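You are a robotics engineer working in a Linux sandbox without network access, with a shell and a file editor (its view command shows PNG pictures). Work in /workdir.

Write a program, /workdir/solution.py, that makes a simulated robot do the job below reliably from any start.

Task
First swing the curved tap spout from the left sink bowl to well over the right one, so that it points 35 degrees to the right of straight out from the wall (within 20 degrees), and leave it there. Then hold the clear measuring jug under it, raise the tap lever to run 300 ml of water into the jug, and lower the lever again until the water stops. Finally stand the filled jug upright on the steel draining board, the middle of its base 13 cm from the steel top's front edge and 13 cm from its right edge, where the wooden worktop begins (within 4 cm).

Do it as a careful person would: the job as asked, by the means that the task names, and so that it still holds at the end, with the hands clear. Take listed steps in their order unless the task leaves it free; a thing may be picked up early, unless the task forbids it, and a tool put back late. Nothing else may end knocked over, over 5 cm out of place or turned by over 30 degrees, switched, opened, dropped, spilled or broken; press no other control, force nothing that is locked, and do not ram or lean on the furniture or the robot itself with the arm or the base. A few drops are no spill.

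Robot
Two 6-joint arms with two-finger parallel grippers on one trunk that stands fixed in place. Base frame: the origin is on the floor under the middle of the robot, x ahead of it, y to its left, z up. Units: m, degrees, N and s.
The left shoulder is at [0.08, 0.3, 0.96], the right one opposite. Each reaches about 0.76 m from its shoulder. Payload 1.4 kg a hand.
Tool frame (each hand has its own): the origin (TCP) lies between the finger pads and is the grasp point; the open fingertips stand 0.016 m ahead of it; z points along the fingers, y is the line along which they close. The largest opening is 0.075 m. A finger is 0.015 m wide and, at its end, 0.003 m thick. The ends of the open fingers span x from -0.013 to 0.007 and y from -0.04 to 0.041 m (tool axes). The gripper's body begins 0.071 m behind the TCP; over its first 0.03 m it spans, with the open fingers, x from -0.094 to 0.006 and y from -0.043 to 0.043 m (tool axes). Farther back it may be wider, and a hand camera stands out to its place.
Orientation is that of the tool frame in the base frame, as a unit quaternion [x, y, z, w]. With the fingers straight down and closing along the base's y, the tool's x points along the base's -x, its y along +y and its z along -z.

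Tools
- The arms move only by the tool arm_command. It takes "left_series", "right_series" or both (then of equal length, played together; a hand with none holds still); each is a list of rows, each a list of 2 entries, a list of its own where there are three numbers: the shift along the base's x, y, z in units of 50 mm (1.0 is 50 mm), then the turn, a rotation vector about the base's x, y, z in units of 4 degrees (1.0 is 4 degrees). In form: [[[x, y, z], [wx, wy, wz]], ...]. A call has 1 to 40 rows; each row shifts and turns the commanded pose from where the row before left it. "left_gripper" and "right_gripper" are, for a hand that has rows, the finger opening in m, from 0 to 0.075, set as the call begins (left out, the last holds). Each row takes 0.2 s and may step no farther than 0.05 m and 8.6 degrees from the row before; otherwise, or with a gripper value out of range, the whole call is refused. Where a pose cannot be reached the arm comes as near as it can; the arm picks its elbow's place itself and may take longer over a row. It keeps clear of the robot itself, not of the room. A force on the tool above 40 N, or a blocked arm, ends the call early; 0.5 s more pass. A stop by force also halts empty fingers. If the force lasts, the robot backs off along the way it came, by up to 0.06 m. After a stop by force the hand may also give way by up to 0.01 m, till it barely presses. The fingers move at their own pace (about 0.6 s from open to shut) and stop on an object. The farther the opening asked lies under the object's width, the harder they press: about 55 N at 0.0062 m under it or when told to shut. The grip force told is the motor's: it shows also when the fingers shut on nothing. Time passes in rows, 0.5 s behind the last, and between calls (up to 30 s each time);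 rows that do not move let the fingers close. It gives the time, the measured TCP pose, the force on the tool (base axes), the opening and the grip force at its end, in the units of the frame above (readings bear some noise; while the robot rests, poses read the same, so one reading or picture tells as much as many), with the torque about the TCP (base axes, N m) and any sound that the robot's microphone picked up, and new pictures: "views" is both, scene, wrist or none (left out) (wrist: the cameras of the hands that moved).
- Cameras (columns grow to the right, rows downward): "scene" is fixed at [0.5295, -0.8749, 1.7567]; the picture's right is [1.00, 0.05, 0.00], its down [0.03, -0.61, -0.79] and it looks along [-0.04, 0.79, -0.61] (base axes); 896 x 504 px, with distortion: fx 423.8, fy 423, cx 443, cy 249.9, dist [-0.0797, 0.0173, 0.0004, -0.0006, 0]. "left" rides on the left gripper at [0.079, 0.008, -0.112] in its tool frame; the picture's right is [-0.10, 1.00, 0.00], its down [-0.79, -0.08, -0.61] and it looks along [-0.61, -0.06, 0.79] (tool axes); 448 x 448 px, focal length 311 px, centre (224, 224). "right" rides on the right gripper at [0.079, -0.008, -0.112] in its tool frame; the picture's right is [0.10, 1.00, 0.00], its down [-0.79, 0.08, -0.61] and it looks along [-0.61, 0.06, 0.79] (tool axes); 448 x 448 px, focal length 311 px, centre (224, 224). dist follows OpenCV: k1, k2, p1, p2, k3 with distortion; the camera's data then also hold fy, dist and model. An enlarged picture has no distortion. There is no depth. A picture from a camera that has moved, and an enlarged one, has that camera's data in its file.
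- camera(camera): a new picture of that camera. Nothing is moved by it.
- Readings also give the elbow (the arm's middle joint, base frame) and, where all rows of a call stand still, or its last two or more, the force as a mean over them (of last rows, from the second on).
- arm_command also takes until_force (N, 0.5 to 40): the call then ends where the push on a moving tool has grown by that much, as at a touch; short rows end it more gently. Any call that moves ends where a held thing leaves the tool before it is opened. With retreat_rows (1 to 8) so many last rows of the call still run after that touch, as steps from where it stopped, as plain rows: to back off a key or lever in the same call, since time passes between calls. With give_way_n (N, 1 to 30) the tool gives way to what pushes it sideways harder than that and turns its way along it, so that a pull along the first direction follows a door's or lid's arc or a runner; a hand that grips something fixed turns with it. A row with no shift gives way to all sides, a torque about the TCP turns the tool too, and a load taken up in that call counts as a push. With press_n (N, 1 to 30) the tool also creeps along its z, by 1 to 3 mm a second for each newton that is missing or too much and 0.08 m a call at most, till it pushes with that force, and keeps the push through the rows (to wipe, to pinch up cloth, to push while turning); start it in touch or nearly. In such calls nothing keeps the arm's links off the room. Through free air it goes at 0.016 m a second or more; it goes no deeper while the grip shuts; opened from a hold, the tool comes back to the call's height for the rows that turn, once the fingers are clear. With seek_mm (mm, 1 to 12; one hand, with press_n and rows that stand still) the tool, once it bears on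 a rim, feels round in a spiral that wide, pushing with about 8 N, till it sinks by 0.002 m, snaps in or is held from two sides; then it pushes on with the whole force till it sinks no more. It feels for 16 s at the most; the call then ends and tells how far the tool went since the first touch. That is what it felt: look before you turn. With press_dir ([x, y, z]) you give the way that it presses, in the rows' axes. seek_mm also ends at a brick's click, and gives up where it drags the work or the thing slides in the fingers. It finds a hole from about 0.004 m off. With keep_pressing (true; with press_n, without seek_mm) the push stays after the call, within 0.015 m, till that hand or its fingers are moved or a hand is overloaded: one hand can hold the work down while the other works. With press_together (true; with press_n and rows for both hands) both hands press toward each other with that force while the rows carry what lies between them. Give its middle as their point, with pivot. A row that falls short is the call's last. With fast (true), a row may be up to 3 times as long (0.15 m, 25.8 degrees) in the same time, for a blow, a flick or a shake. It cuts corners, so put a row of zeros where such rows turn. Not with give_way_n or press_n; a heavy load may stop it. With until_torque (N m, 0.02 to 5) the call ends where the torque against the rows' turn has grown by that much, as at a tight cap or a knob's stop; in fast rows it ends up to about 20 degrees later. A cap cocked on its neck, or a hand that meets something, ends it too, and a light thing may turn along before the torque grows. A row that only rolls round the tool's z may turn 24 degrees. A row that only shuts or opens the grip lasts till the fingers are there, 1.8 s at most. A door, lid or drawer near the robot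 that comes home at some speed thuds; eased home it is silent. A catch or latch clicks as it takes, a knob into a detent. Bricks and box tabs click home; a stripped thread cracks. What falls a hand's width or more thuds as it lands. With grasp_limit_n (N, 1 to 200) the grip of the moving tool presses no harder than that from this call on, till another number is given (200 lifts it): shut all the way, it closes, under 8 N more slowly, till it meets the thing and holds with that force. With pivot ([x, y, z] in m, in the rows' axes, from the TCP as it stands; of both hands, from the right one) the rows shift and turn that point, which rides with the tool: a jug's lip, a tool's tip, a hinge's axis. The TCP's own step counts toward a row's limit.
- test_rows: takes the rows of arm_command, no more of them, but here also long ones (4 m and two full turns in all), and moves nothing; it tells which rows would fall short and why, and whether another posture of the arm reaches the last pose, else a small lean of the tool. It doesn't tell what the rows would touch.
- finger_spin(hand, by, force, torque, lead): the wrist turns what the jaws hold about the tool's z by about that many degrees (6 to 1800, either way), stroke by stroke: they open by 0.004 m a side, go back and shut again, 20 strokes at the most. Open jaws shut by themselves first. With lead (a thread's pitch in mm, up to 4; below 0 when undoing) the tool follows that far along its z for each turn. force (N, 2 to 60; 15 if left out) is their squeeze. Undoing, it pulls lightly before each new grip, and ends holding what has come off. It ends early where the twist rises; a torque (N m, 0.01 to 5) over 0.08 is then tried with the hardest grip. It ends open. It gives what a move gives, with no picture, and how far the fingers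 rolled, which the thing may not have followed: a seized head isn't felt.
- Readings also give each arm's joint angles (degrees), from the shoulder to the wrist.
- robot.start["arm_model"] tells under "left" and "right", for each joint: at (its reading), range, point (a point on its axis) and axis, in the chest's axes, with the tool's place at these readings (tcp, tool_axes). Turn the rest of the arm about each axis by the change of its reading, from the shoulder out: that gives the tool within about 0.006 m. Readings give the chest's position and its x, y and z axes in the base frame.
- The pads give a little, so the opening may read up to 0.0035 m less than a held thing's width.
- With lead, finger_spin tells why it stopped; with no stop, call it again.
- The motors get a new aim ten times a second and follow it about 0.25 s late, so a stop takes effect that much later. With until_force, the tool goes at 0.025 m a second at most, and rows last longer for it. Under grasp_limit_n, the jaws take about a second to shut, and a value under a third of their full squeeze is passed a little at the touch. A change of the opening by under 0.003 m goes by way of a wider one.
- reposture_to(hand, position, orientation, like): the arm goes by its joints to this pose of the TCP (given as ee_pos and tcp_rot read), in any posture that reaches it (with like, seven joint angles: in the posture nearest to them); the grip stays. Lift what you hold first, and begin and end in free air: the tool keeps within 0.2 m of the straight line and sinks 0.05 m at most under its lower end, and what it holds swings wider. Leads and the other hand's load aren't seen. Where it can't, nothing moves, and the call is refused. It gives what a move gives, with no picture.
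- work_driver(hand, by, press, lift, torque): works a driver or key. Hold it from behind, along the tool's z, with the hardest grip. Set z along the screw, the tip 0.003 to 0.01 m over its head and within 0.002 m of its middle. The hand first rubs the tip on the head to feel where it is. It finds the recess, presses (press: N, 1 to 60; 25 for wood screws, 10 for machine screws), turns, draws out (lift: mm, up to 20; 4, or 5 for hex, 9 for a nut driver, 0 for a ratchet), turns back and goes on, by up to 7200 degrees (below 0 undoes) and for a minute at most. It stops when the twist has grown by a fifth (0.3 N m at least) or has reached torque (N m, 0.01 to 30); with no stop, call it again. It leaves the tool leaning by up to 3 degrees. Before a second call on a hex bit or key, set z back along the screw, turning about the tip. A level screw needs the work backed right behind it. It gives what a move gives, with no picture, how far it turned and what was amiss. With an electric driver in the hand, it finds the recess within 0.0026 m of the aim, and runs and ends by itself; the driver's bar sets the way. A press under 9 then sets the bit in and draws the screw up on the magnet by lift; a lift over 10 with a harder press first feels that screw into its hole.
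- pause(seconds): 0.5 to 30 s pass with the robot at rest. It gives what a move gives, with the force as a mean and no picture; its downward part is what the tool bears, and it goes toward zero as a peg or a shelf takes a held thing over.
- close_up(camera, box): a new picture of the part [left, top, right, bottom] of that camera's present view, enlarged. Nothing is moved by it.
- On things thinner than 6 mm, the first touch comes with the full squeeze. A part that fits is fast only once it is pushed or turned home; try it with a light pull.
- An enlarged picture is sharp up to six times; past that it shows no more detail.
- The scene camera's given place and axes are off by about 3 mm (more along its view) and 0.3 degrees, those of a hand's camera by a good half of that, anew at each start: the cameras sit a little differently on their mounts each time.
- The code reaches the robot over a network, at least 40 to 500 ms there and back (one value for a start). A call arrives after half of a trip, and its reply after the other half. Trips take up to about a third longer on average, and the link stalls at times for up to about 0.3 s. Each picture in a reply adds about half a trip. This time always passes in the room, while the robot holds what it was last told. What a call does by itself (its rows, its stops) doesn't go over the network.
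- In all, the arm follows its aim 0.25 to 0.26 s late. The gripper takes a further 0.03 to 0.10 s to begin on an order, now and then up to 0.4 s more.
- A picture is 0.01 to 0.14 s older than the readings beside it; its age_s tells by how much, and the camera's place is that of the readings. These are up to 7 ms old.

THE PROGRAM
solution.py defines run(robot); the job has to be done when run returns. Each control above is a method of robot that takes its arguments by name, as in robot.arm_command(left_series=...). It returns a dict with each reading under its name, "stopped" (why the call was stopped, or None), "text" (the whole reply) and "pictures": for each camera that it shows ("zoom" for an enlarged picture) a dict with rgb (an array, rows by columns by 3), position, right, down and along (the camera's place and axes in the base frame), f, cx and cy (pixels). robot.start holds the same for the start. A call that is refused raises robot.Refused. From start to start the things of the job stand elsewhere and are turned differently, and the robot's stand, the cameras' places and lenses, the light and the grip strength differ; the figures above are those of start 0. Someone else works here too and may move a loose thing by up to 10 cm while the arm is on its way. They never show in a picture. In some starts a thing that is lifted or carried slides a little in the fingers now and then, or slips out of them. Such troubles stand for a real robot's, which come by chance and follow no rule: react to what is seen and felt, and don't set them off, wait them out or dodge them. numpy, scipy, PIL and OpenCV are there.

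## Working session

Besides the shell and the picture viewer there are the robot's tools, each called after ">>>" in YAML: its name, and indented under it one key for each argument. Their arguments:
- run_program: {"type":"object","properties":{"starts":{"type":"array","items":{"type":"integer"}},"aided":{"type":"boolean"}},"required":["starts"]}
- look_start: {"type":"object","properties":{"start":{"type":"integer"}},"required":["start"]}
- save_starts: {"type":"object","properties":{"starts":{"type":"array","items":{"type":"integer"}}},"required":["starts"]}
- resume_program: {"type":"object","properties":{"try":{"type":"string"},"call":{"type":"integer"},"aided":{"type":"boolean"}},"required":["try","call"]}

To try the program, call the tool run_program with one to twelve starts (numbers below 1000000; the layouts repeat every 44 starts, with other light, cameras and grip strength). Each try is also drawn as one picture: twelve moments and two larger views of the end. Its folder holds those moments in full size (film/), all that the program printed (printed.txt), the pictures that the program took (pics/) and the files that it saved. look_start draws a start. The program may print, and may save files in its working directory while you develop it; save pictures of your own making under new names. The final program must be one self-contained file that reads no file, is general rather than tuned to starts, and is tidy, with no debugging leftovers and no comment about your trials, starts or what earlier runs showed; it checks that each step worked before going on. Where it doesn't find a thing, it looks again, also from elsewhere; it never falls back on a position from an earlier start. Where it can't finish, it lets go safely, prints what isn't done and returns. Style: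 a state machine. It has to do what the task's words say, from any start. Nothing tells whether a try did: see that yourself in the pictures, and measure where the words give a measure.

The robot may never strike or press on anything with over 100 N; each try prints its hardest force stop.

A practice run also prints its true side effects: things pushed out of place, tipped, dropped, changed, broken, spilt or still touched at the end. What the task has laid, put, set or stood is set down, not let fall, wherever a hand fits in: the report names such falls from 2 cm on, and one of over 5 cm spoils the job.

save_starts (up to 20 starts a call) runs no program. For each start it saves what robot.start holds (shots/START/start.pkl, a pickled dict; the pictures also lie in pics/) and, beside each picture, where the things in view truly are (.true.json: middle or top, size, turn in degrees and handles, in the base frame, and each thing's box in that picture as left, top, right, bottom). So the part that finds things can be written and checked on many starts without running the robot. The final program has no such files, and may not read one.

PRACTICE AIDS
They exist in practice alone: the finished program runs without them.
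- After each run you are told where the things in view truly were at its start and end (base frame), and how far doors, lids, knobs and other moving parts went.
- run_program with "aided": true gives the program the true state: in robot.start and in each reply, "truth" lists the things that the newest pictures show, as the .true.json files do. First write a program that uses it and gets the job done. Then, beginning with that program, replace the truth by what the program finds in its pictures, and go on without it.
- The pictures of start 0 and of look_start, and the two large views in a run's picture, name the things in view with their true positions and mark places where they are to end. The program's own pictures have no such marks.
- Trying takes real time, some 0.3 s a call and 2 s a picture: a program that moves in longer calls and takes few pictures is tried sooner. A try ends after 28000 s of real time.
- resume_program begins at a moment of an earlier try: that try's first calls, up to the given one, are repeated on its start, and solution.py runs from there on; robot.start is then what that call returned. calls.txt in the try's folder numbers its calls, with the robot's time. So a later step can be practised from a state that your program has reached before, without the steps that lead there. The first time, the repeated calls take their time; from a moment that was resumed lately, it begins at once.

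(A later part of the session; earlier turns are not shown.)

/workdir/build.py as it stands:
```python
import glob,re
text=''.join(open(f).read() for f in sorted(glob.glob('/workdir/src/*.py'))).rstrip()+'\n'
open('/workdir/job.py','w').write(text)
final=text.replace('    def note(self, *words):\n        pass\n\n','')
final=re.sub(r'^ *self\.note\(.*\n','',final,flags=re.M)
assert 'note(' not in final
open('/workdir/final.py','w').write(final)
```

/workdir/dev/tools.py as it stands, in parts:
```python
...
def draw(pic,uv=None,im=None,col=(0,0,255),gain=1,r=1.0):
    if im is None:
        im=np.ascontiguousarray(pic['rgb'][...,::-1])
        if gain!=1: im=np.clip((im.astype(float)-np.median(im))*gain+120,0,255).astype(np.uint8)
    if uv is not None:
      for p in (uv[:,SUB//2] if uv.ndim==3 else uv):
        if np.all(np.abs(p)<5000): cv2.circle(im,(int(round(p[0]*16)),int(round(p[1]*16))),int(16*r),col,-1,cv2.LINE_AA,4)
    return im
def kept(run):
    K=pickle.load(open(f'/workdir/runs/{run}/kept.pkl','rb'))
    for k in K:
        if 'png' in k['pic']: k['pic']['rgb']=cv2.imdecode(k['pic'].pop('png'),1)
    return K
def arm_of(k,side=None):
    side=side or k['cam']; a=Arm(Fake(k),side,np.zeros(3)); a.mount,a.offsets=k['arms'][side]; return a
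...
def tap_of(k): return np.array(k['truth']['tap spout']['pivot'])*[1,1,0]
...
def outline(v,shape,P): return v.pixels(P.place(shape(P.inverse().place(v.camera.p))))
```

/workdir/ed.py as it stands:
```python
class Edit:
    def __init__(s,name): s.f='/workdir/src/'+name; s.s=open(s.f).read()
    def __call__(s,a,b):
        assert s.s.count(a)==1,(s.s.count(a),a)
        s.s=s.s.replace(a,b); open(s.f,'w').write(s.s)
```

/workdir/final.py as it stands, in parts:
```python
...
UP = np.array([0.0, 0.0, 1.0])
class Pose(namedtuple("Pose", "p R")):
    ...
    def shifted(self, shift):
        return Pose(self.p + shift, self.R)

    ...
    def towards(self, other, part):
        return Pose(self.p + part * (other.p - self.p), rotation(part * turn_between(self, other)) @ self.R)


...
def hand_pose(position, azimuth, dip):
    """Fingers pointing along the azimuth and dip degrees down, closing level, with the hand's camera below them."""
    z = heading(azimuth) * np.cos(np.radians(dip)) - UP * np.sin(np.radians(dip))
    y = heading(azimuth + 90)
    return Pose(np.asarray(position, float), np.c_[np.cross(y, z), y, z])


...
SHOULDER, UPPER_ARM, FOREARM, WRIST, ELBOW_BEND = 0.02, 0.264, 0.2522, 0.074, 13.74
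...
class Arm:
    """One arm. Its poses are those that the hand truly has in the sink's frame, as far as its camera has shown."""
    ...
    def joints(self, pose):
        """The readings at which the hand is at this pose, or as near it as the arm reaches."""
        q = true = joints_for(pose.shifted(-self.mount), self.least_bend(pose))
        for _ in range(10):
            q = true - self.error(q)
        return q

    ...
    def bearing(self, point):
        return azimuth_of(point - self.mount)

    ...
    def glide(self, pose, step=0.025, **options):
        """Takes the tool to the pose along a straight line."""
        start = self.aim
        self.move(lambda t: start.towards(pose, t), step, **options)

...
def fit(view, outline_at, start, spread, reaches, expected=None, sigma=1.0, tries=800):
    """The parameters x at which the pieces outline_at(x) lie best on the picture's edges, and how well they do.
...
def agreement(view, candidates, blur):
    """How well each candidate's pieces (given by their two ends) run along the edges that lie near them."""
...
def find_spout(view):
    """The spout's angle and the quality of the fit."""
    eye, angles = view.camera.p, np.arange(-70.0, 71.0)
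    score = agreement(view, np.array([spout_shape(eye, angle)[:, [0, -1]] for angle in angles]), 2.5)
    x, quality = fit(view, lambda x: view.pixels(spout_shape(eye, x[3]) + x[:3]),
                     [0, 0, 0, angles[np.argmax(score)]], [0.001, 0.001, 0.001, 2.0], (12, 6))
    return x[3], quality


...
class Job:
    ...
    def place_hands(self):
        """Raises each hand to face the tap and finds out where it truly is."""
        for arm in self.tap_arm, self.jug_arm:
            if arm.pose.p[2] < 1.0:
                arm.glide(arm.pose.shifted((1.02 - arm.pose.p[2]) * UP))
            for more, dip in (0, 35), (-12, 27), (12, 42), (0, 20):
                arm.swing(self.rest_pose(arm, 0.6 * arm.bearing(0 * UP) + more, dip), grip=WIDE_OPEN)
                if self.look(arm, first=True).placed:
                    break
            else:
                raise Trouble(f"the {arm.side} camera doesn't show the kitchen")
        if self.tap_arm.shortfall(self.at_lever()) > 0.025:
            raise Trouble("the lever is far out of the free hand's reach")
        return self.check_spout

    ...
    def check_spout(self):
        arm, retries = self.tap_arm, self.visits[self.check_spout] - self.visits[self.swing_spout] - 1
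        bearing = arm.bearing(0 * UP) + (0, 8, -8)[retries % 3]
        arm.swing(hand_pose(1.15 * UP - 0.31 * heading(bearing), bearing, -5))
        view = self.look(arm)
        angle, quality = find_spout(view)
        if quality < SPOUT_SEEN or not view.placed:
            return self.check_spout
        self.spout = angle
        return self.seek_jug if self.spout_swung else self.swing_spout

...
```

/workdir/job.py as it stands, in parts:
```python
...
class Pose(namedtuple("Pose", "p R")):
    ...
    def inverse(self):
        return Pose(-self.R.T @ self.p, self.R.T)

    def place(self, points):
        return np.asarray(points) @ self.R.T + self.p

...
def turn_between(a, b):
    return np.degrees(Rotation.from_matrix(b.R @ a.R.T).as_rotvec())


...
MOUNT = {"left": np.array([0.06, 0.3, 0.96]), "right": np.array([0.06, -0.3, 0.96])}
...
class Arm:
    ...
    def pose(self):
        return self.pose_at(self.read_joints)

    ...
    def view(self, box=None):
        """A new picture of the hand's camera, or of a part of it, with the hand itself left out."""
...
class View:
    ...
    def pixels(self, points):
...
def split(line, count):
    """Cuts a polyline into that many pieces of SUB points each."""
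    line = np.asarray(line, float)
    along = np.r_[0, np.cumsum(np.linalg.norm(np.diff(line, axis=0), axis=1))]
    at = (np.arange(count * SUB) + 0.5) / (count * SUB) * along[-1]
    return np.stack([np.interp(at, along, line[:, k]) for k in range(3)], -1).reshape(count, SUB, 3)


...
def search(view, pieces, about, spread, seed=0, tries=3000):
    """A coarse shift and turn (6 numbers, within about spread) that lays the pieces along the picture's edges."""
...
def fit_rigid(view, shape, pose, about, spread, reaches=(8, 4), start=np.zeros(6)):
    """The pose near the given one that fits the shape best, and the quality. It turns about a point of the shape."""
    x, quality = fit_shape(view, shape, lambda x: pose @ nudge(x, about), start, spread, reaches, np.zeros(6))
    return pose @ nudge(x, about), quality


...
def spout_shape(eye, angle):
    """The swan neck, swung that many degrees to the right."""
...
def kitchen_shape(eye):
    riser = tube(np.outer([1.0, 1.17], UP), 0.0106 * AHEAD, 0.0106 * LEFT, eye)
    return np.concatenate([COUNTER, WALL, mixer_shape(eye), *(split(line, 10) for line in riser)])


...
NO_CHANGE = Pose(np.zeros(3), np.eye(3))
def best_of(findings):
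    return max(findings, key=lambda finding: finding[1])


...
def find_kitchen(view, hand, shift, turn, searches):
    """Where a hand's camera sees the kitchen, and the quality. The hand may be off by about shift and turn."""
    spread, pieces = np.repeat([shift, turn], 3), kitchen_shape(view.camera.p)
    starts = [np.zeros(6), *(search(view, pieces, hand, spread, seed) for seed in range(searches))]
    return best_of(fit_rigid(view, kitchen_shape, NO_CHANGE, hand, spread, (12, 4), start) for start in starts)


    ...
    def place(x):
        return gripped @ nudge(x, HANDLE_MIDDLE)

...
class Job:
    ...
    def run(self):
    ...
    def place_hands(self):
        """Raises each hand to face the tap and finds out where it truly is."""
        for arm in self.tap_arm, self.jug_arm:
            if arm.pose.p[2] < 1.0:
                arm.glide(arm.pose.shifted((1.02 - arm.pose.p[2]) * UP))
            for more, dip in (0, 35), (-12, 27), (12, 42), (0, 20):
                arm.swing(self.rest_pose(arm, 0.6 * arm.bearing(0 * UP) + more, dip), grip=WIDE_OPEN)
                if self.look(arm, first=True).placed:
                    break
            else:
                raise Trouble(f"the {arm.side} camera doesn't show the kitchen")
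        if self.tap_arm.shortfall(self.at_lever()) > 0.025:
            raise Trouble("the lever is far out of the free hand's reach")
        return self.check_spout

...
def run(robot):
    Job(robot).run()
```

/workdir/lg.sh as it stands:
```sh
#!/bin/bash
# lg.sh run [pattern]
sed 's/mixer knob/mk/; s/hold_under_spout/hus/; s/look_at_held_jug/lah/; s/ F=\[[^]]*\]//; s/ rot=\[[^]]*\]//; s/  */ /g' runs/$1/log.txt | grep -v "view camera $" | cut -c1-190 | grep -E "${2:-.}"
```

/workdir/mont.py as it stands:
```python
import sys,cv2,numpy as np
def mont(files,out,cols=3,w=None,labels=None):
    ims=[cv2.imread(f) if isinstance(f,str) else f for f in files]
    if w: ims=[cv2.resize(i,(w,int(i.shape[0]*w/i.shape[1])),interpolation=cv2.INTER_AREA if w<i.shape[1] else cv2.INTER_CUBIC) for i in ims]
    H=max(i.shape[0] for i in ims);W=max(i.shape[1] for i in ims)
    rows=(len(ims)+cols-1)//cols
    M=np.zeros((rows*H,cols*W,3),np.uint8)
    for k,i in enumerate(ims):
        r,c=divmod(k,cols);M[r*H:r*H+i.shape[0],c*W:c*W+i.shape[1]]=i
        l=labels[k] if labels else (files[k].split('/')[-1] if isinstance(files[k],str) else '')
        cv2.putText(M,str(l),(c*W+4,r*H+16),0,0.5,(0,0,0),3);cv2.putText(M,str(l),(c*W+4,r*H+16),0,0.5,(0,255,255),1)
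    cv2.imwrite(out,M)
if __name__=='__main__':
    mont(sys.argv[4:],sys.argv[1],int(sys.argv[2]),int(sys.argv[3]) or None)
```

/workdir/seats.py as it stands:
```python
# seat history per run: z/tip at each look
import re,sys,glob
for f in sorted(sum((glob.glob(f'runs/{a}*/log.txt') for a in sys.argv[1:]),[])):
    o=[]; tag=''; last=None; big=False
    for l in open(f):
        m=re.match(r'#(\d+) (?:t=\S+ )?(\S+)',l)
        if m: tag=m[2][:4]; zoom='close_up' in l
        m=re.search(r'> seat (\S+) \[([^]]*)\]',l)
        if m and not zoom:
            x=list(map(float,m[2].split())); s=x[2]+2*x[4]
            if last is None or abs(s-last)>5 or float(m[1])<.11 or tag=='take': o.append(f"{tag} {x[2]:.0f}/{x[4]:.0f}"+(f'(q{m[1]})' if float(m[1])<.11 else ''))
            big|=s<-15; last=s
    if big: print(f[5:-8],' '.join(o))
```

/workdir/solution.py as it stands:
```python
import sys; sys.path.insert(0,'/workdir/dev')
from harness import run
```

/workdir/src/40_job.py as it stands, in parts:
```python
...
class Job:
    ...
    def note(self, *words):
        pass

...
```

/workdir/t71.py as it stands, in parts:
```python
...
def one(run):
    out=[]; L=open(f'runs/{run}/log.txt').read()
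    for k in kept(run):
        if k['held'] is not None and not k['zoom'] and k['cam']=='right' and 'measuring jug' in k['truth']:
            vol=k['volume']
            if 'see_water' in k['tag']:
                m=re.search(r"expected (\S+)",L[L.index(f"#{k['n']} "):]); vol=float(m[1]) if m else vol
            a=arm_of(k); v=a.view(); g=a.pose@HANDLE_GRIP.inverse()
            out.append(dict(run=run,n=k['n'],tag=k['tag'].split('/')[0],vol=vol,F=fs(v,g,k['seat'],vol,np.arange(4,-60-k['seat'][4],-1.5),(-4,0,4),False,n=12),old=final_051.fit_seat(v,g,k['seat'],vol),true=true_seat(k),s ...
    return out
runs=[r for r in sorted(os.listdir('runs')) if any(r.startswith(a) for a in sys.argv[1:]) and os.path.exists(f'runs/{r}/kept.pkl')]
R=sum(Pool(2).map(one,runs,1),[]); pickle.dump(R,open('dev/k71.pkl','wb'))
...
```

```bash
cd /workdir && cat > t73.py <<'EOF'
import sys; sys.path.insert(0,'dev')
from tools import *
K={k['n']:k for k in kept('059_start262')}; ns=sorted(K); ims=[]
for n in 4,8,10:
    k=K[n]; nx=K[ns[ns.index(n)+1]]; k['arms']=nx['arms']; a=arm_of(k); v=a.view()
    im=draw(k['pic'],v.pixels(kitchen_shape(v.camera.p)),col=(0,160,0)); draw(k['pic'],v.pixels(spout_shape(v.camera.p,-45)),im); ims.append(im[:330])
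    print(n,a.mount.round(4),a.offsets.round(1),'true mount',(MOUNT['left']-tap_of(k)).round(4))
    sh=lambda e:np.r_[kitchen_shape(e),spout_shape(e,-45)]; sp=np.repeat([.015,3.5],3)
    P,q=best_of(fit_rigid(v,sh,NO_CHANGE,a.pose.p,sp,(12,4),search(v,sh(v.camera.p),a.pose.p,sp,s)) for s in range(6))
    print('  joint',round(q,2),(1000*(P.inverse().place(a.pose.p)-a.pose.p)).round(),turn_between(P,NO_CHANGE).round(1))
cv2.imwrite('v/a.png',np.hstack(ims))
EOF
python3 t73.py; grep -h '> spout' runs/0{35,36,37,39,40,41,44,45,49,55,56,57}_start*/log.txt | awk '$3<0{print $3,$4}' | sort -k2 -n | head -24 | tr '\n' ';'
```

```text
4 [-0.7448  0.221   0.9482] [-0.  -0.3 -0.1 -0.2  1.6  1.9] true mount [-0.73   0.223  0.96 ]
  joint 0.22 [1. 2. 1.] [-0.1  0.2 -0.2]
8 [-0.7476  0.2253  0.9371] [-0.1  0.2  0.3 -2.3  1.3  1.7] true mount [-0.73   0.223  0.96 ]
  joint 0.32 [ 4. -1. 32.] [-0.5 -2.3  0.1]
10 [-0.7477  0.2256  0.9381] [-0.1  0.1  0.3 -2.5  1.5  1.4] true mount [-0.73   0.223  0.96 ]
  joint 0.31 [ 6. -1. 29.] [-0.4 -1.9  0.1]
-43.2 0.13;-42.7 0.14;-44.2 0.14;-44.0 0.15;-44.3 0.15;-44.8 0.15;-43.9 0.16;-44.0 0.16;-44.2 0.16;-44.2 0.16;-44.4 0.16;-44.4 0.16;-44.6 0.16;-44.7 0.16;-44.8 0.16;-44.8 0.16;-44.8 0.16;-44.8 0.16;-44.9 0.16;-46.7 0.16;-38.7 0.17;-39.0 0.17;-43.6 0.17;-43.6 0.17;grep: runs/039_start*/log.txt: No such file or directory
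```

View /workdir/v/a.png

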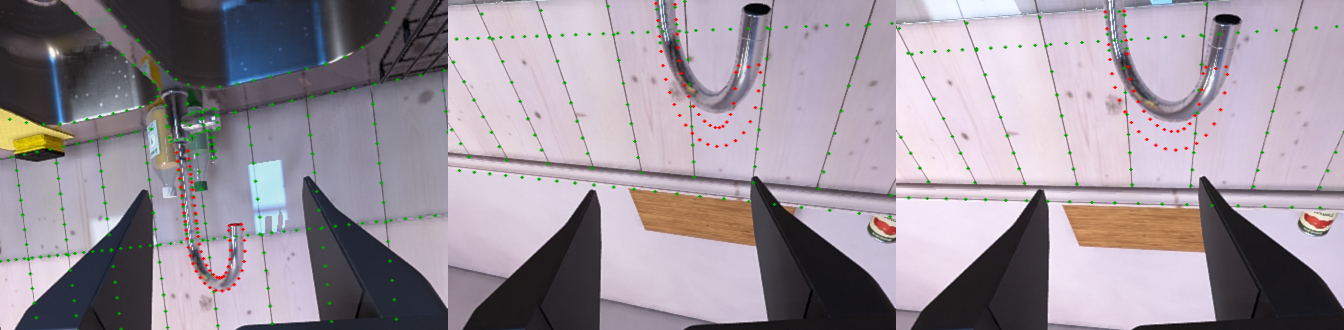

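```bash
cd /workdir && cat > t74.py <<'EOF'
import sys; sys.path.insert(0,'dev')
from tools import *
K={k['n']:k for k in kept('059_start262')}; R={k['n']:k for k in kept('037_start42')}; ims=[]
k=K[4]; print({a:b for a,b in k['pic'].items() if a!='rgb'}); print(R[6]['arms']['left'],R[18]['arms']['left'])
for src in K[6],R[6],R[18]:
    k['arms']=src['arms']; a=arm_of(k); v=a.view()
    P,q=find_kitchen(v,a.pose.p,0.005,0.8,0); H=P.inverse()@a.pose
    print(round(q,3),H.p.round(4),turn_between(a.read_pose,H).round(1))
    im=draw(k['pic'],outline(v,kitchen_shape,P),col=(0,200,0),r=.8); draw(k['pic'],outline(v,lambda e:spout_shape(e,-45),P),im,r=.8); ims.append(cv2.resize(im[:310],None,fx=1.5,fy=1.5,interpolation=cv2.INTER_CUBIC))
cv2.imwrite('v/a.png',np.hstack([ims[0],ims[2]]))
EOF
python3 t74.py
```

```text
{'position': array([0.2499, 0.2756, 1.1522]), 'right': array([0.233 , 0.9695, 0.0757]), 'down': array([-0.0275, -0.0712,  0.9971]), 'along': array([ 0.9721, -0.2345,  0.0101]), 'f': 311.0, 'cx': 224.0, 'cy': 224.0, 'age_s': 0.051}
(array([-0.73662105,  0.22298522,  0.95559514]), array([-0.00521962, -0.16857005, -0.10181143, -2.46573835,  1.53690448,  2.1101256 ])) (array([-0.73466154,  0.22292869,  0.95797823]), array([-0.29333254, -0.85651402, -0.54568647, -2.91605691,  1.62050794,  1.91207506]))
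0.237 [-0.4212  0.1648  1.1396] [ 2.3 -1.   0.1]
0.212 [-0.4199  0.1662  1.1415] [ 2.4 -1.2 -0. ]
0.097 [-0.4211  0.1668  1.161 ] [ 2.2 -2.1 -0. ]
```

View /workdir/v/a.png

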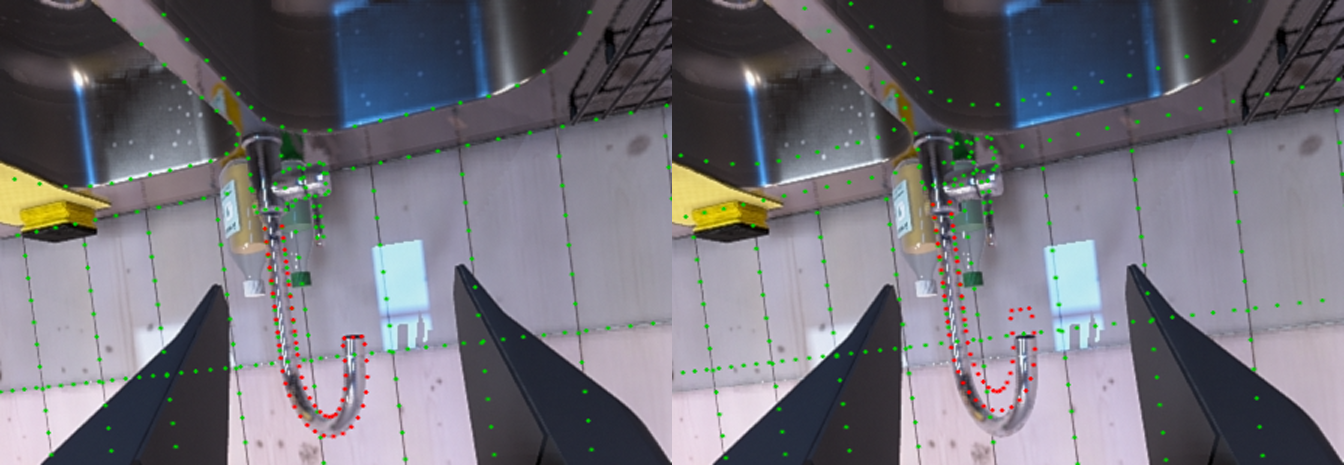

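```bash
cd /workdir && cat > t75.py <<'EOF'
import sys; sys.path.insert(0,'dev')
from tools import *
import re
def one(run):
    K=pickle.load(open(f'runs/{run}/kept.pkl','rb')); L=open(f'runs/{run}/log.txt').read()
    left=[i for i,k in enumerate(K) if k['cam']=='left']
    if len(left)<3 or 'check_spout' not in K[left[1]]['tag']: return None
    k=K[left[1]]; k['pic']['rgb']=cv2.imdecode(k['pic'].pop('png'),1); a=arm_of(k); v=a.view()
    sh=lambda e:np.r_[kitchen_shape(e),spout_shape(e,-45)]; sp=np.repeat([.015,3.5],3)
    P,q=best_of(fit_rigid(v,sh,NO_CHANGE,a.pose.p,sp,(12,4),st) for st in [np.zeros(6),*(search(v,sh(v.camera.p),a.pose.p,sp,s) for s in range(3))])
    true=P.inverse()@a.pose; before=a.pose; k['arms']=K[left[1]+1]['arms']; after=arm_of(k).pose
    m=re.search(r't=(\S+) place_hands/swing l.*err=(\[[^]]*\])',L); s=re.search(r'> spout (.*)',L)[1]
    return int(run.split('start')[1])%44,run,m[1],m[2],round(q,2),(1000*(true.p-before.p)).round(),turn_between(before,true).round(1),(1000*(true.p-after.p)).round(),s
runs=[r for r in sorted(os.listdir('runs')) if r>='035' and os.path.exists(f'runs/{r}/kept.pkl')]
R=sorted(filter(None,Pool(2).map(one,runs,1)),key=lambda r:r[:2]); pickle.dump(R,open('dev/k75.pkl','wb'))
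for r in R:
    if np.linalg.norm(r[5])>9 or np.linalg.norm(r[7])>5: print(*r)
print(len(R),np.percentile([np.linalg.norm(r[5]) for r in R],[50,90]))
EOF
time python3 t75.py
```

```text
multiprocessing.pool.RemoteTraceback: 
"""
Traceback (most recent call last):
  File "/workdir/t75.py", line 12, in one
    m=re.search(r't=(\S+) place_hands/swing l.*err=(\[[^]]*\])',L); s=re.search(r'> spout (.*)',L)[1]
                                                                      ~~~~~~~~~~~~~~~~~~~~~~~~~~~~^^^
TypeError: 'NoneType' object is not subscriptable
"""

The above exception was the direct cause of the following exception:

Traceback (most recent call last):
  File "/workdir/t75.py", line 15, in <module>
    R=sorted(filter(None,Pool(2).map(one,runs,1)),key=lambda r:r[:2]); pickle.dump(R,open('dev/k75.pkl','wb'))
                         ~~~~~~~~~~~^^^^^^^^^^^^
TypeError: 'NoneType' object is not subscriptable

real	1m35.349s
user	3m0.614s
sys	0m6.139s
```

```bash
cd /workdir && sed -i "s/if len(left)<3 or/if len(left)<3 or '> spout' not in L or 'place_hands\/swing l' not in L or/" t75.py && time python3 t75.py
```

```text
8 055_start228 4.2 [ 0  1 -1] 0.28 [ 3.  3. -2.] [ 0.3 -0.5 -0.3] [ 3.  4. -1.] -43.3 0.19
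14 040_start102 5.6 [0 0 1] 0.3 [ 2.  3. -5.] [ 0.1 -0.3 -0.2] [ 2.  3. -4.] -43.4 0.19
30 035_start30 5.8 [ 0  2 -2] 0.3 [4. 1. 0.] [ 0.2  0.3 -0.6] [4. 3. 1.] -43.2 0.19
42 037_start42 9.2 [-2  1 -6] 0.31 [-1.  1. 11.] [-0.5 -1.6 -0.1] [2. 0. 3.] -46.7 0.16
42 059_start262 6.7 [ -2   1 -10] 0.33 [-5.  2. 28.] [-1.  -3.4 -0.4] [ 4. -1. 32.] -61.7 0.08
88 [3.74165739 5.74456265]
real	1m39.488s
user	3m9.204s
sys	0m6.058s
```

```bash
cd /workdir && python3 - <<'EOF'
from ed import Edit
rep=Edit('30_vision.py')
rep('''    """The spout's angle and the quality of the fit."""
    eye, angles = view.camera.p, np.arange(-70.0, 71.0)
    score = agreement(view, np.array([spout_shape(eye, angle)[:, [0, -1]] for angle in angles]), 2.5)
    x, quality = fit(view, lambda x: view.pixels(spout_shape(eye, x[3]) + x[:3]),
                     [0, 0, 0, angles[np.argmax(score)]], [0.001, 0.001, 0.001, 2.0], (12, 6))
    return x[3], quality
''','''    """The spout's angle, how much higher it seems to be than it is, and the quality of the fit."""
    eye, angles, rises = view.camera.p, np.arange(-70.0, 71.0), np.linspace(-0.036, 0.036, 25)
    outlines = [spout_shape(eye, angle)[:, [0, -1]] for angle in angles]
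    score = agreement(view, np.array([outline + rise * UP for rise, outline in product(rises, outlines)]), 2.5)
    start = [0, 0, *list(product(rises, angles))[np.argmax(score)]]
    x, quality = fit(view, lambda x: view.pixels(spout_shape(eye, x[3]) + x[:3]), start, [0.001] * 3 + [2.0], (12, 6))
    return x[3], x[2], quality
''')
rep=Edit('40_job.py')
rep('''        angle, quality = find_spout(view)
        self.note("spout", round(angle, 1), round(quality, 2))
''','''        angle, rise, quality = find_spout(view)
        self.note("spout", round(angle, 1), round(quality, 2), round(1000 * rise))
        if abs(rise) > 0.012:
            return self.place_hands
''')
rep('''                arm.glide(arm.pose.shifted((1.02 - arm.pose.p[2]) * UP))
''','''                arm.glide(hand_pose([*arm.pose.p[:2], 1.02], arm.bearing(arm.pose.p), 65))
''')
EOF
python3 build.py; awk 'length>120' final.py
cat > t76.py <<'EOF'
import sys; sys.path.insert(0,'dev')
from tools import *
import final_058
def one(run):
    K=pickle.load(open(f'runs/{run}/kept.pkl','rb')); out=[]
    for k,nx in pairwise(K):
        if k['cam']=='left' and 'check_spout' in k['tag'] and len(out)<4:
            k=dict(k); k['pic']['rgb']=cv2.imdecode(k['pic'].pop('png'),1); k['arms']=nx['arms']; v=arm_of(k).view()
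            out.append((run,k['n'],k['truth']['tap spout']['now'],*find_spout(v),*final_058.find_spout(v)))
    return out
runs=[r for r in sorted(os.listdir('runs')) if r>='035' and os.path.exists(f'runs/{r}/kept.pkl')]
R=sum(Pool(2).map(one,runs,1),[]); A=np.array([r[2:] for r in R])
for r in R:
    if abs(r[3]-r[2])>3 or abs(r[4])>.006 or r[5]<.15: print(r[:2],np.round(r[2:],3))
print(len(R),'err new',np.percentile(abs(A[:,1]-A[:,0]),[50,90,100]),'old',np.percentile(abs(A[:,4]-A[:,0]),[50,90,100]),'q',np.percentile(A[:,3],[0,10,50]))
EOF
time python3 t76.py
python3 - <<'EOF'
import sys; sys.path.insert(0,'dev')
from tools import *
import json
for n in range(44):
    s=pickle.load(open(f'shots/{n}/start.pkl','rb'))
    for side in 'left','right':
        if s[side+'_ee_pos'][2]<1.0:
            class L: readings=s; arms=[]
            a=Arm(L,side,np.zeros(3)); P=a.pose; T=hand_pose([*P.p[:2],1.02],a.bearing(P.p),65)
            print(n,side,P.p.round(3),P.R[:,2].round(2),P.R[:,1].round(2),turn_between(P,T).round(),[round(a.joints(P.towards(T,t))[2]-ELBOW_BEND) for t in np.linspace(0,1,5)],a.joints(T).round())
EOF
```

```text
('035_start30', 16) [33.8   37.776  0.003  0.239 36.326  0.234]
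('036_start11', 16) [34.8   38.966  0.003  0.246 37.486  0.241]
('036_start3', 7) [-45.    -45.084   0.002   0.148 -44.389   0.162]
('036_start3', 16) [35.8   40.327  0.003  0.231 36.315  0.222]
('036_start4', 16) [35.4   38.966  0.003  0.235 35.563  0.231]
('036_start7', 16) [34.6   38.619  0.003  0.235 36.674  0.228]
('037_start38', 16) [33.2   37.045  0.003  0.233 35.495  0.224]
('037_start42', 18) [32.2   35.455  0.003  0.261 33.864  0.255]
('037_start43', 8) [-45.    -44.855   0.003   0.144 -44.798   0.145]
('040_start65', 16) [34.7   38.193  0.003  0.237 36.63   0.223]
('042_start1', 8) [-46.7    16.      0.015   0.     -5.      0.   ]
('042_start1', 9) [-48.2   -70.     -0.036   0.    -70.      0.   ]
('042_start1', 10) [-47.2   -70.     -0.036   0.    -70.      0.   ]
('042_start1', 11) [-47.2   -69.     -0.033   0.    -70.      0.   ]
('044_start48', 16) [33.9   37.592  0.003  0.239 36.072  0.239]
('044_start49', 7) [-45.    -44.378   0.002   0.146 -44.214   0.145]
('044_start49', 16) [35.2   38.811  0.003  0.219 36.928  0.211]
('044_start51', 16) [34.4   38.812  0.003  0.23  37.084  0.221]
('044_start53', 16) [35.    38.824  0.002  0.228 37.877  0.222]
('044_start54', 16) [33.9   37.398  0.003  0.236 35.574  0.237]
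('044_start55', 16) [35.8   39.712  0.003  0.234 37.757  0.225]
('044_start57', 16) [35.3   39.27   0.003  0.251 38.139  0.251]
('044_start58', 16) [34.    37.614  0.003  0.241 36.513  0.239]
('045_start60', 16) [35.1   39.823  0.003  0.215 37.243  0.211]
('045_start61', 16) [34.4   38.081  0.003  0.238 36.251  0.229]
('045_start62', 16) [34.4   39.03   0.002  0.238 36.522  0.233]
('045_start64', 16) [34.    37.795  0.003  0.242 36.011  0.226]
('049_start51', 16) [34.2   37.431  0.     0.226 37.431  0.226]
('049_start52', 16) [33.9   38.     0.003  0.235 36.715  0.228]
('049_start58', 16) [33.6   37.588  0.003  0.238 36.65   0.236]
('049_start62', 16) [35.    39.015  0.003  0.238 37.787  0.23 ]
('055_start228', 16) [34.1   38.269  0.003  0.249 36.547  0.244]
('055_start254', 16) [34.9   39.135  0.003  0.24  37.434  0.234]
('056_start228', 16) [34.6   39.415  0.003  0.242 37.055  0.236]
('056_start252', 17) [32.5   36.362  0.002  0.246 34.131  0.247]
('056_start254', 16) [35.3   39.824  0.003  0.236 37.44   0.229]
('057_start11', 16) [35.5   40.334  0.003  0.251 37.776  0.237]
('057_start14', 16) [35.2   38.804  0.003  0.237 37.155  0.229]
('057_start18', 16) [34.7   39.583  0.003  0.223 37.121  0.218]
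('057_start2', 16) [35.3   38.476  0.002  0.226 35.739  0.224]
('057_start7', 16) [34.6   38.437  0.002  0.237 37.22   0.234]
('057_start8', 16) [33.9   38.077  0.003  0.238 36.287  0.224]
('059_start262', 8) [-45.    -46.757  -0.038   0.152 -61.709   0.081]
('059_start262', 10) [-45.    -47.471  -0.033   0.18   -6.939   0.148]
('059_start262', 19) [-45.    -47.744  -0.036   0.176  -6.649   0.147]
('059_start262', 28) [-45.    -48.194  -0.038   0.188  -7.033   0.147]
188 err new [ 1.39148126  3.99604531 62.7       ] old [ 0.98797407  2.55979102 41.7       ] q [0.         0.16230883 0.2043281 ]
6 left [0.497 0.301 0.883] [ 0.   -0.01 -1.  ] [ 0.    1.   -0.01] [  0. -25.   0.] [37, 44, 48, 51, 53] [ 0. 25. 66. 64. -0. -0.]
42 left [0.498 0.3   0.891] [ 0.01  0.01 -1.  ] [0.01 1.   0.01] [ -1. -25.   0.] [36, 42, 47, 50, 52] [-0. 25. 66. 64.  0.  0.]
43 right [ 0.496 -0.3    0.874] [-0.   -0.01 -1.  ] [-0.01  1.   -0.01] [  1. -25.  -0.] [39, 46, 50, 52, 53] [-0. 24. 67. 64.  0.  0.]
real	0m24.110s
user	0m43.456s
sys	0m1.153s
```

```bash
cd /workdir && python3 - <<'EOF'
from ed import Edit
rep=Edit('30_vision.py')
rep('''    start = [0, 0, *list(product(rises, angles))[np.argmax(score)]]
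    x, quality = fit(view, lambda x: view.pixels(spout_shape(eye, x[3]) + x[:3]), start, [0.001] * 3 + [2.0], (12, 6))
    return x[3], x[2], quality
''','''    rise, angle = list(product(rises, angles))[np.argmax(score)]
    x, quality = fit(view, lambda x: view.pixels(spout_shape(eye, x[3]) + x[:3]),
                     [0, 0, rise, angle], [0.001, 0.001, 0.001, 4.0], (12, 6), [0, 0, 0, angle])
    return x[3], rise, quality
''')
EOF
python3 build.py; sed -i "s/r>='035'/r>='035' and r[:3]!='042'/" t76.py; python3 t76.py
```

```text
('036_start7', 16) [34.6   37.648  0.003  0.232 36.674  0.228]
('037_start43', 8) [-45.    -44.834   0.003   0.145 -44.798   0.145]
('044_start49', 7) [-45.    -44.213   0.003   0.145 -44.214   0.145]
('044_start51', 16) [34.4   37.598  0.003  0.228 37.084  0.221]
('044_start53', 16) [35.    38.405  0.003  0.225 37.877  0.222]
('049_start51', 16) [34.2   37.722  0.     0.231 37.431  0.226]
('049_start58', 16) [33.6   36.8    0.003  0.237 36.65   0.236]
('049_start62', 16) [35.    38.114  0.003  0.232 37.787  0.23 ]
('056_start254', 16) [35.3   38.677  0.003  0.24  37.44   0.229]
('059_start262', 8) [-45.    -45.855  -0.036   0.045 -61.709   0.081]
('059_start262', 10) [-45.    -46.758  -0.033   0.055  -6.939   0.148]
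('059_start262', 19) [-45.    -43.051  -0.036   0.026  -6.649   0.147]
('059_start262', 28) [-45.    -43.87   -0.036   0.051  -7.033   0.147]
184 err new [0.91428885 2.65998727 3.522321  ] old [ 0.96996082  2.45268209 38.35065784] q [0.02607556 0.16290805 0.20534854]
```

>>> run_program:
  starts: [262,218,226,263,42]
  aided: true

```text
start 262: the program ran to its end; ended at 247 s after 117 calls; force stops 0; side effects: none; picture: runs/060_start262/film.png
truly, at the start (base frame, m): tap spout middle [0.753, 0.114, 1.173], turned to -45.0 degrees (shut 35.0, open -45.0); measuring jug middle [0.446, -0.357, 0.969], turned 17.0 degrees; steel draining board top [0.515, -0.42, 0.897], turned -90.0 degrees; power button middle [0.331, -0.614, 0.79], slid to -0.0 (shut 0.0, open 0.002); tap mixer knob middle [0.79, 0.143, 0.96], turned to 0.0 degrees (shut 0.0, open 60.0); tap lever middle [0.79, 0.137, 1.007], turned to 0.0 degrees (shut 0.0, open 32.0); wire drying rack middle [0.675, 0.603, 0.907], turned -90.0 degrees; left sink door middle [0.344, 0.366, 0.503], turned to 0.0 degrees (shut 0.0, open 105.0)
truly, at the end (base frame, m): tap spout middle [0.746, 0.051, 1.173], turned to 31.3 degrees (shut 35.0, open -45.0); measuring jug middle [0.424, -0.462, 0.969], turned 134.0 degrees; steel draining board top [0.515, -0.42, 0.897], turned -90.0 degrees
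truly, parts that move: tap spout turns from 35 (shut) to -45 (open) degrees: -45 at the start, -45 to 31.3 on the way, 31.3 at the end; power button slides from 0 (shut) to 2 (open) mm: -0 at the start, -0 to -0 on the way, -0 at the end; tap mixer knob turns from 0 (shut) to 60 (open) degrees: 0 at the start, -2.3 to 0 on the way, -1.2 at the end; tap lever turns from 0 (shut) to 32 (open) degrees: 0 at the start, 0 to 17.8 on the way, -0 at the end; left sink door turns from 0 (shut) to 105 (open) degrees: 0 at the start, 0 to 0 on the way, 0 at the end
Done. Water seen in the jug: 294 ml.

start 218: the program ran to its end; ended at 298 s after 133 calls; force stops 0; side effects: none; picture: runs/060_start218/film.png
truly, at the start (base frame, m): tap spout middle [0.753, 0.114, 1.173], turned to -45.0 degrees (shut 35.0, open -45.0); measuring jug middle [0.446, -0.357, 0.969], turned 17.0 degrees; steel draining board top [0.515, -0.42, 0.897], turned -90.0 degrees; power button middle [0.331, -0.614, 0.79], slid to -0.0 (shut 0.0, open 0.002); tap mixer knob middle [0.79, 0.143, 0.96], turned to 0.0 degrees (shut 0.0, open 60.0); wire drying rack middle [0.675, 0.603, 0.907], turned -90.0 degrees; tap lever middle [0.79, 0.137, 1.007], turned to 0.0 degrees (shut 0.0, open 32.0); left sink door middle [0.344, 0.366, 0.503], turned to 0.0 degrees (shut 0.0, open 105.0)
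truly, at the end (base frame, m): tap spout middle [0.746, 0.051, 1.173], turned to 31.2 degrees (shut 35.0, open -45.0); measuring jug middle [0.423, -0.46, 0.969], turned 134.0 degrees; steel draining board top [0.515, -0.42, 0.897], turned -90.0 degrees
truly, parts that move: tap spout turns from 35 (shut) to -45 (open) degrees: -45 at the start, -45 to 31.2 on the way, 31.2 at the end; power button slides from 0 (shut) to 2 (open) mm: -0 at the start, -0 to -0 on the way, -0 at the end; tap mixer knob turns from 0 (shut) to 60 (open) degrees: 0 at the start, -3.1 to 0.2 on the way, 0.2 at the end; tap lever turns from 0 (shut) to 32 (open) degrees: 0 at the start, 0 to 17.6 on the way, -0 at the end; left sink door turns from 0 (shut) to 105 (open) degrees: 0 at the start, 0 to 0 on the way, 0 at the end
Done. Water seen in the jug: 305 ml.

start 226: the program ran to its end; ended at 204 s after 80 calls; force stops 0; side effects: none; picture: runs/060_start226/film.png
truly, at the start (base frame, m): tap spout middle [0.753, 0.164, 1.173], turned to -45.0 degrees (shut 35.0, open -45.0); measuring jug middle [0.531, -0.336, 0.969], turned -167.0 degrees; steel draining board top [0.515, -0.37, 0.897], turned -90.0 degrees; power button middle [0.331, -0.564, 0.79], slid to -0.0 (shut 0.0, open 0.002); tap mixer knob middle [0.79, 0.193, 0.96], turned to 0.0 degrees (shut 0.0, open 60.0); tap lever middle [0.79, 0.187, 1.007], turned to 0.0 degrees (shut 0.0, open 32.0); wire drying rack middle [0.675, 0.653, 0.907], turned -90.0 degrees; dish soap bottle middle [0.895, 0.124, 0.984], turned -52.0 degrees; dish soap bottle middle [0.863, 0.064, 0.987], turned -43.0 degrees
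truly, at the end (base frame, m): tap spout middle [0.747, 0.099, 1.173], turned to 33.3 degrees (shut 35.0, open -45.0); measuring jug middle [0.426, -0.409, 0.969], turned 141.0 degrees; steel draining board top [0.515, -0.37, 0.897], turned -90.0 degrees
truly, parts that move: tap spout turns from 35 (shut) to -45 (open) degrees: -45 at the start, -45 to 33.3 on the way, 33.3 at the end; power button slides from 0 (shut) to 2 (open) mm: -0 at the start, -0 to -0 on the way, -0 at the end; tap mixer knob turns from 0 (shut) to 60 (open) degrees: 0 at the start, -1.3 to 0 on the way, -1.1 at the end; tap lever turns from 0 (shut) to 32 (open) degrees: 0 at the start, 0 to 18.8 on the way, -0 at the end
Done. Water seen in the jug: 305 ml.

start 263: the program ran to its end; ended at 14 s after 6 calls; force stops 0; side effects: none; picture: runs/060_start263/film.png
truly, at the start (base frame, m): tap spout middle [0.753, -0.136, 1.173], turned to -45.0 degrees (shut 35.0, open -45.0); measuring jug middle [0.573, -0.588, 0.969], turned -174.0 degrees; steel draining board top [0.515, -0.67, 0.897], turned -90.0 degrees; sink plug middle [0.52, 0.59, 0.915], turned -90.0 degrees; tap mixer knob middle [0.79, -0.107, 0.96], turned to 0.0 degrees (shut 0.0, open 60.0); tap lever middle [0.79, -0.113, 1.007], turned to 0.0 degrees (shut 0.0, open 32.0); dish soap bottle middle [0.863, -0.236, 0.987], turned -43.0 degrees; sponge cloth middle [0.797, -0.571, 0.899]; bottle cap middle [0.863, -0.236, 1.07], turned -43.0 degrees; right sink door middle [0.344, -0.445, 0.503], turned to 0.0 degrees (shut 0.0, open 105.0); dish soap bottle middle [0.895, -0.176, 0.984], turned -52.0 degrees; scouring sponge middle [0.857, -0.547, 0.924]
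truly, at the end (base frame, m): tap spout middle [0.753, -0.136, 1.173], turned to -45.0 degrees (shut 35.0, open -45.0); measuring jug middle [0.573, -0.588, 0.969], turned -174.0 degrees; steel draining board top [0.515, -0.67, 0.897], turned -90.0 degrees; wire drying rack middle [0.675, 0.353, 0.907], turned -90.0 degrees
truly, parts that move: tap spout turns from 35 (shut) to -45 (open) degrees: -45 at the start, -45 to -45 on the way, -45 at the end; tap mixer knob turns from 0 (shut) to 60 (open) degrees: 0 at the start, 0 to 0 on the way, 0 at the end; tap lever turns from 0 (shut) to 32 (open) degrees: 0 at the start, 0 to 0 on the way, 0 at the end; right sink door turns from 0 (shut) to 105 (open) degrees: 0 at the start, 0 to 0 on the way, 0 at the end
Can't go on: the lever is far out of the free hand's reach.
Not done: swinging the spout over the right bowl; running 300 ml into the jug; standing the jug at its place on the board. Water seen in the jug: 0 ml.

start 42: the program ran to its end; ended at 256 s after 107 calls; force stops 0; side effects: none; picture: runs/060_start42/film.png
truly, at the start (base frame, m): tap spout middle [0.753, 0.114, 1.173], turned to -45.0 degrees (shut 35.0, open -45.0); measuring jug middle [0.446, -0.357, 0.969], turned 17.0 degrees; steel draining board top [0.515, -0.42, 0.897], turned -90.0 degrees; power button middle [0.331, -0.614, 0.79], slid to -0.0 (shut 0.0, open 0.002); tap mixer knob middle [0.79, 0.143, 0.96], turned to 0.0 degrees (shut 0.0, open 60.0); wire drying rack middle [0.675, 0.603, 0.907], turned -90.0 degrees; tap lever middle [0.79, 0.137, 1.007], turned to 0.0 degrees (shut 0.0, open 32.0); left sink door middle [0.344, 0.366, 0.503], turned to 0.0 degrees (shut 0.0, open 105.0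)
truly, at the end (base frame, m): tap spout middle [0.746, 0.05, 1.173], turned to 32.2 degrees (shut 35.0, open -45.0); measuring jug middle [0.423, -0.463, 0.969], turned 134.0 degrees; steel draining board top [0.515, -0.42, 0.897], turned -90.0 degrees
truly, parts that move: tap spout turns from 35 (shut) to -45 (open) degrees: -45 at the start, -45 to 32.2 on the way, 32.2 at the end; power button slides from 0 (shut) to 2 (open) mm: -0 at the start, -0 to -0 on the way, -0 at the end; tap mixer knob turns from 0 (shut) to 60 (open) degrees: 0 at the start, -1.7 to 0 on the way, -0.4 at the end; tap lever turns from 0 (shut) to 32 (open) degrees: 0 at the start, 0 to 17.7 on the way, -0 at the end; left sink door turns from 0 (shut) to 105 (open) degrees: 0 at the start, 0 to 0 on the way, 0 at the end
Done. Water seen in the jug: 302 ml.
```

```bash
cd /workdir && for s in 262 218 226 42; do ./lg.sh 060_start$s 'place_hands/(glide|swing) l|> look left|> spout' | head -5 | cut -c1-130; done; python3 seats.py 060; python3 build.py; cp final.py solution.py; cp final.py dev/final_061.py
```

```text
#2 t=3.3 place_hands/glide l at=[-0.293 0.213 1.014] err=[ 0 0 -6] dq=[ 0.9 -0.3 0.4 -0. ] gap=0.0751 
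#3 t=5.7 place_hands/swing l at=[-0.406 0.159 1.162] err=[1 0 0] dq=[ 0.5 -0.5 0.4 -0.5] gap=0.0751 
 > look left 0.23 [-8. 4. 14.] [ 1.6 -4.6 0.2] [-3.9 1.5 2. ]
 > look left 0.34 [-0. -0. -1.] [-0. -0. 0.]
 > spout -44.4 0.17 3
#2 t=3.2 place_hands/glide l at=[-0.299 0.213 1.015] err=[ 1 -1 -5] dq=[ 0.7 -0.1 0.1 -0.1] gap=0.0752 
#3 t=5.7 place_hands/swing l at=[-0.413 0.158 1.159] err=[-1 -1 2] dq=[ 0.3 -0.8 0.8 0. ] gap=0.0752 
 > look left 0.22 [-1. 5. 22.] [ 1.9 -4.7 0.3] [-4.1 1.8 2.2]
 > look left 0.33 [ 1. -1. -1.] [-0.1 0.2 -0.2]
 > spout -44.1 0.17 3
#2 t=3.9 place_hands/glide l at=[-0.291 0.164 1.014] err=[ 2 1 -6] dq=[ 1.1 -0.4 0.2 -0.1] gap=0.075 
#3 t=6.6 place_hands/swing l at=[-0.403 0.121 1.156] err=[ 0 1 -1] dq=[ 0.3 -0.3 0.5 0.1] gap=0.075 
 > look left 0.22 [ 3. 8. -7.] [ 0.3 3.5 -1.4] [ 3.3 -1.2 0.8]
 > look left 0.33 [-3. -1. -0.] [0.3 0.1 0.1]
 > spout -43.2 0.2 3
#2 t=3.4 place_hands/glide l at=[-0.297 0.223 1.015] err=[-1 0 -5] dq=[ 0.8 -0.3 0.5 -0. ] gap=0.0749 
#3 t=6.0 place_hands/swing l at=[-0.41 0.166 1.162] err=[0 1 0] dq=[ 0.5 -0.6 0.7 -0.3] gap=0.0749 
 > look left 0.26 [-1. -0. 9.] [ 1.4 -5.1 0.1] [-4.4 1.4 2. ]
 > look left 0.36 [1. 0. 2.] [0.2 0.2 0.1]
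 > spout -44.8 0.16 0
060_start218 take -2/1 hold -11/-22 take -3/1 stan -4/-2
060_start262 take -8/1 hold -10/-1
```

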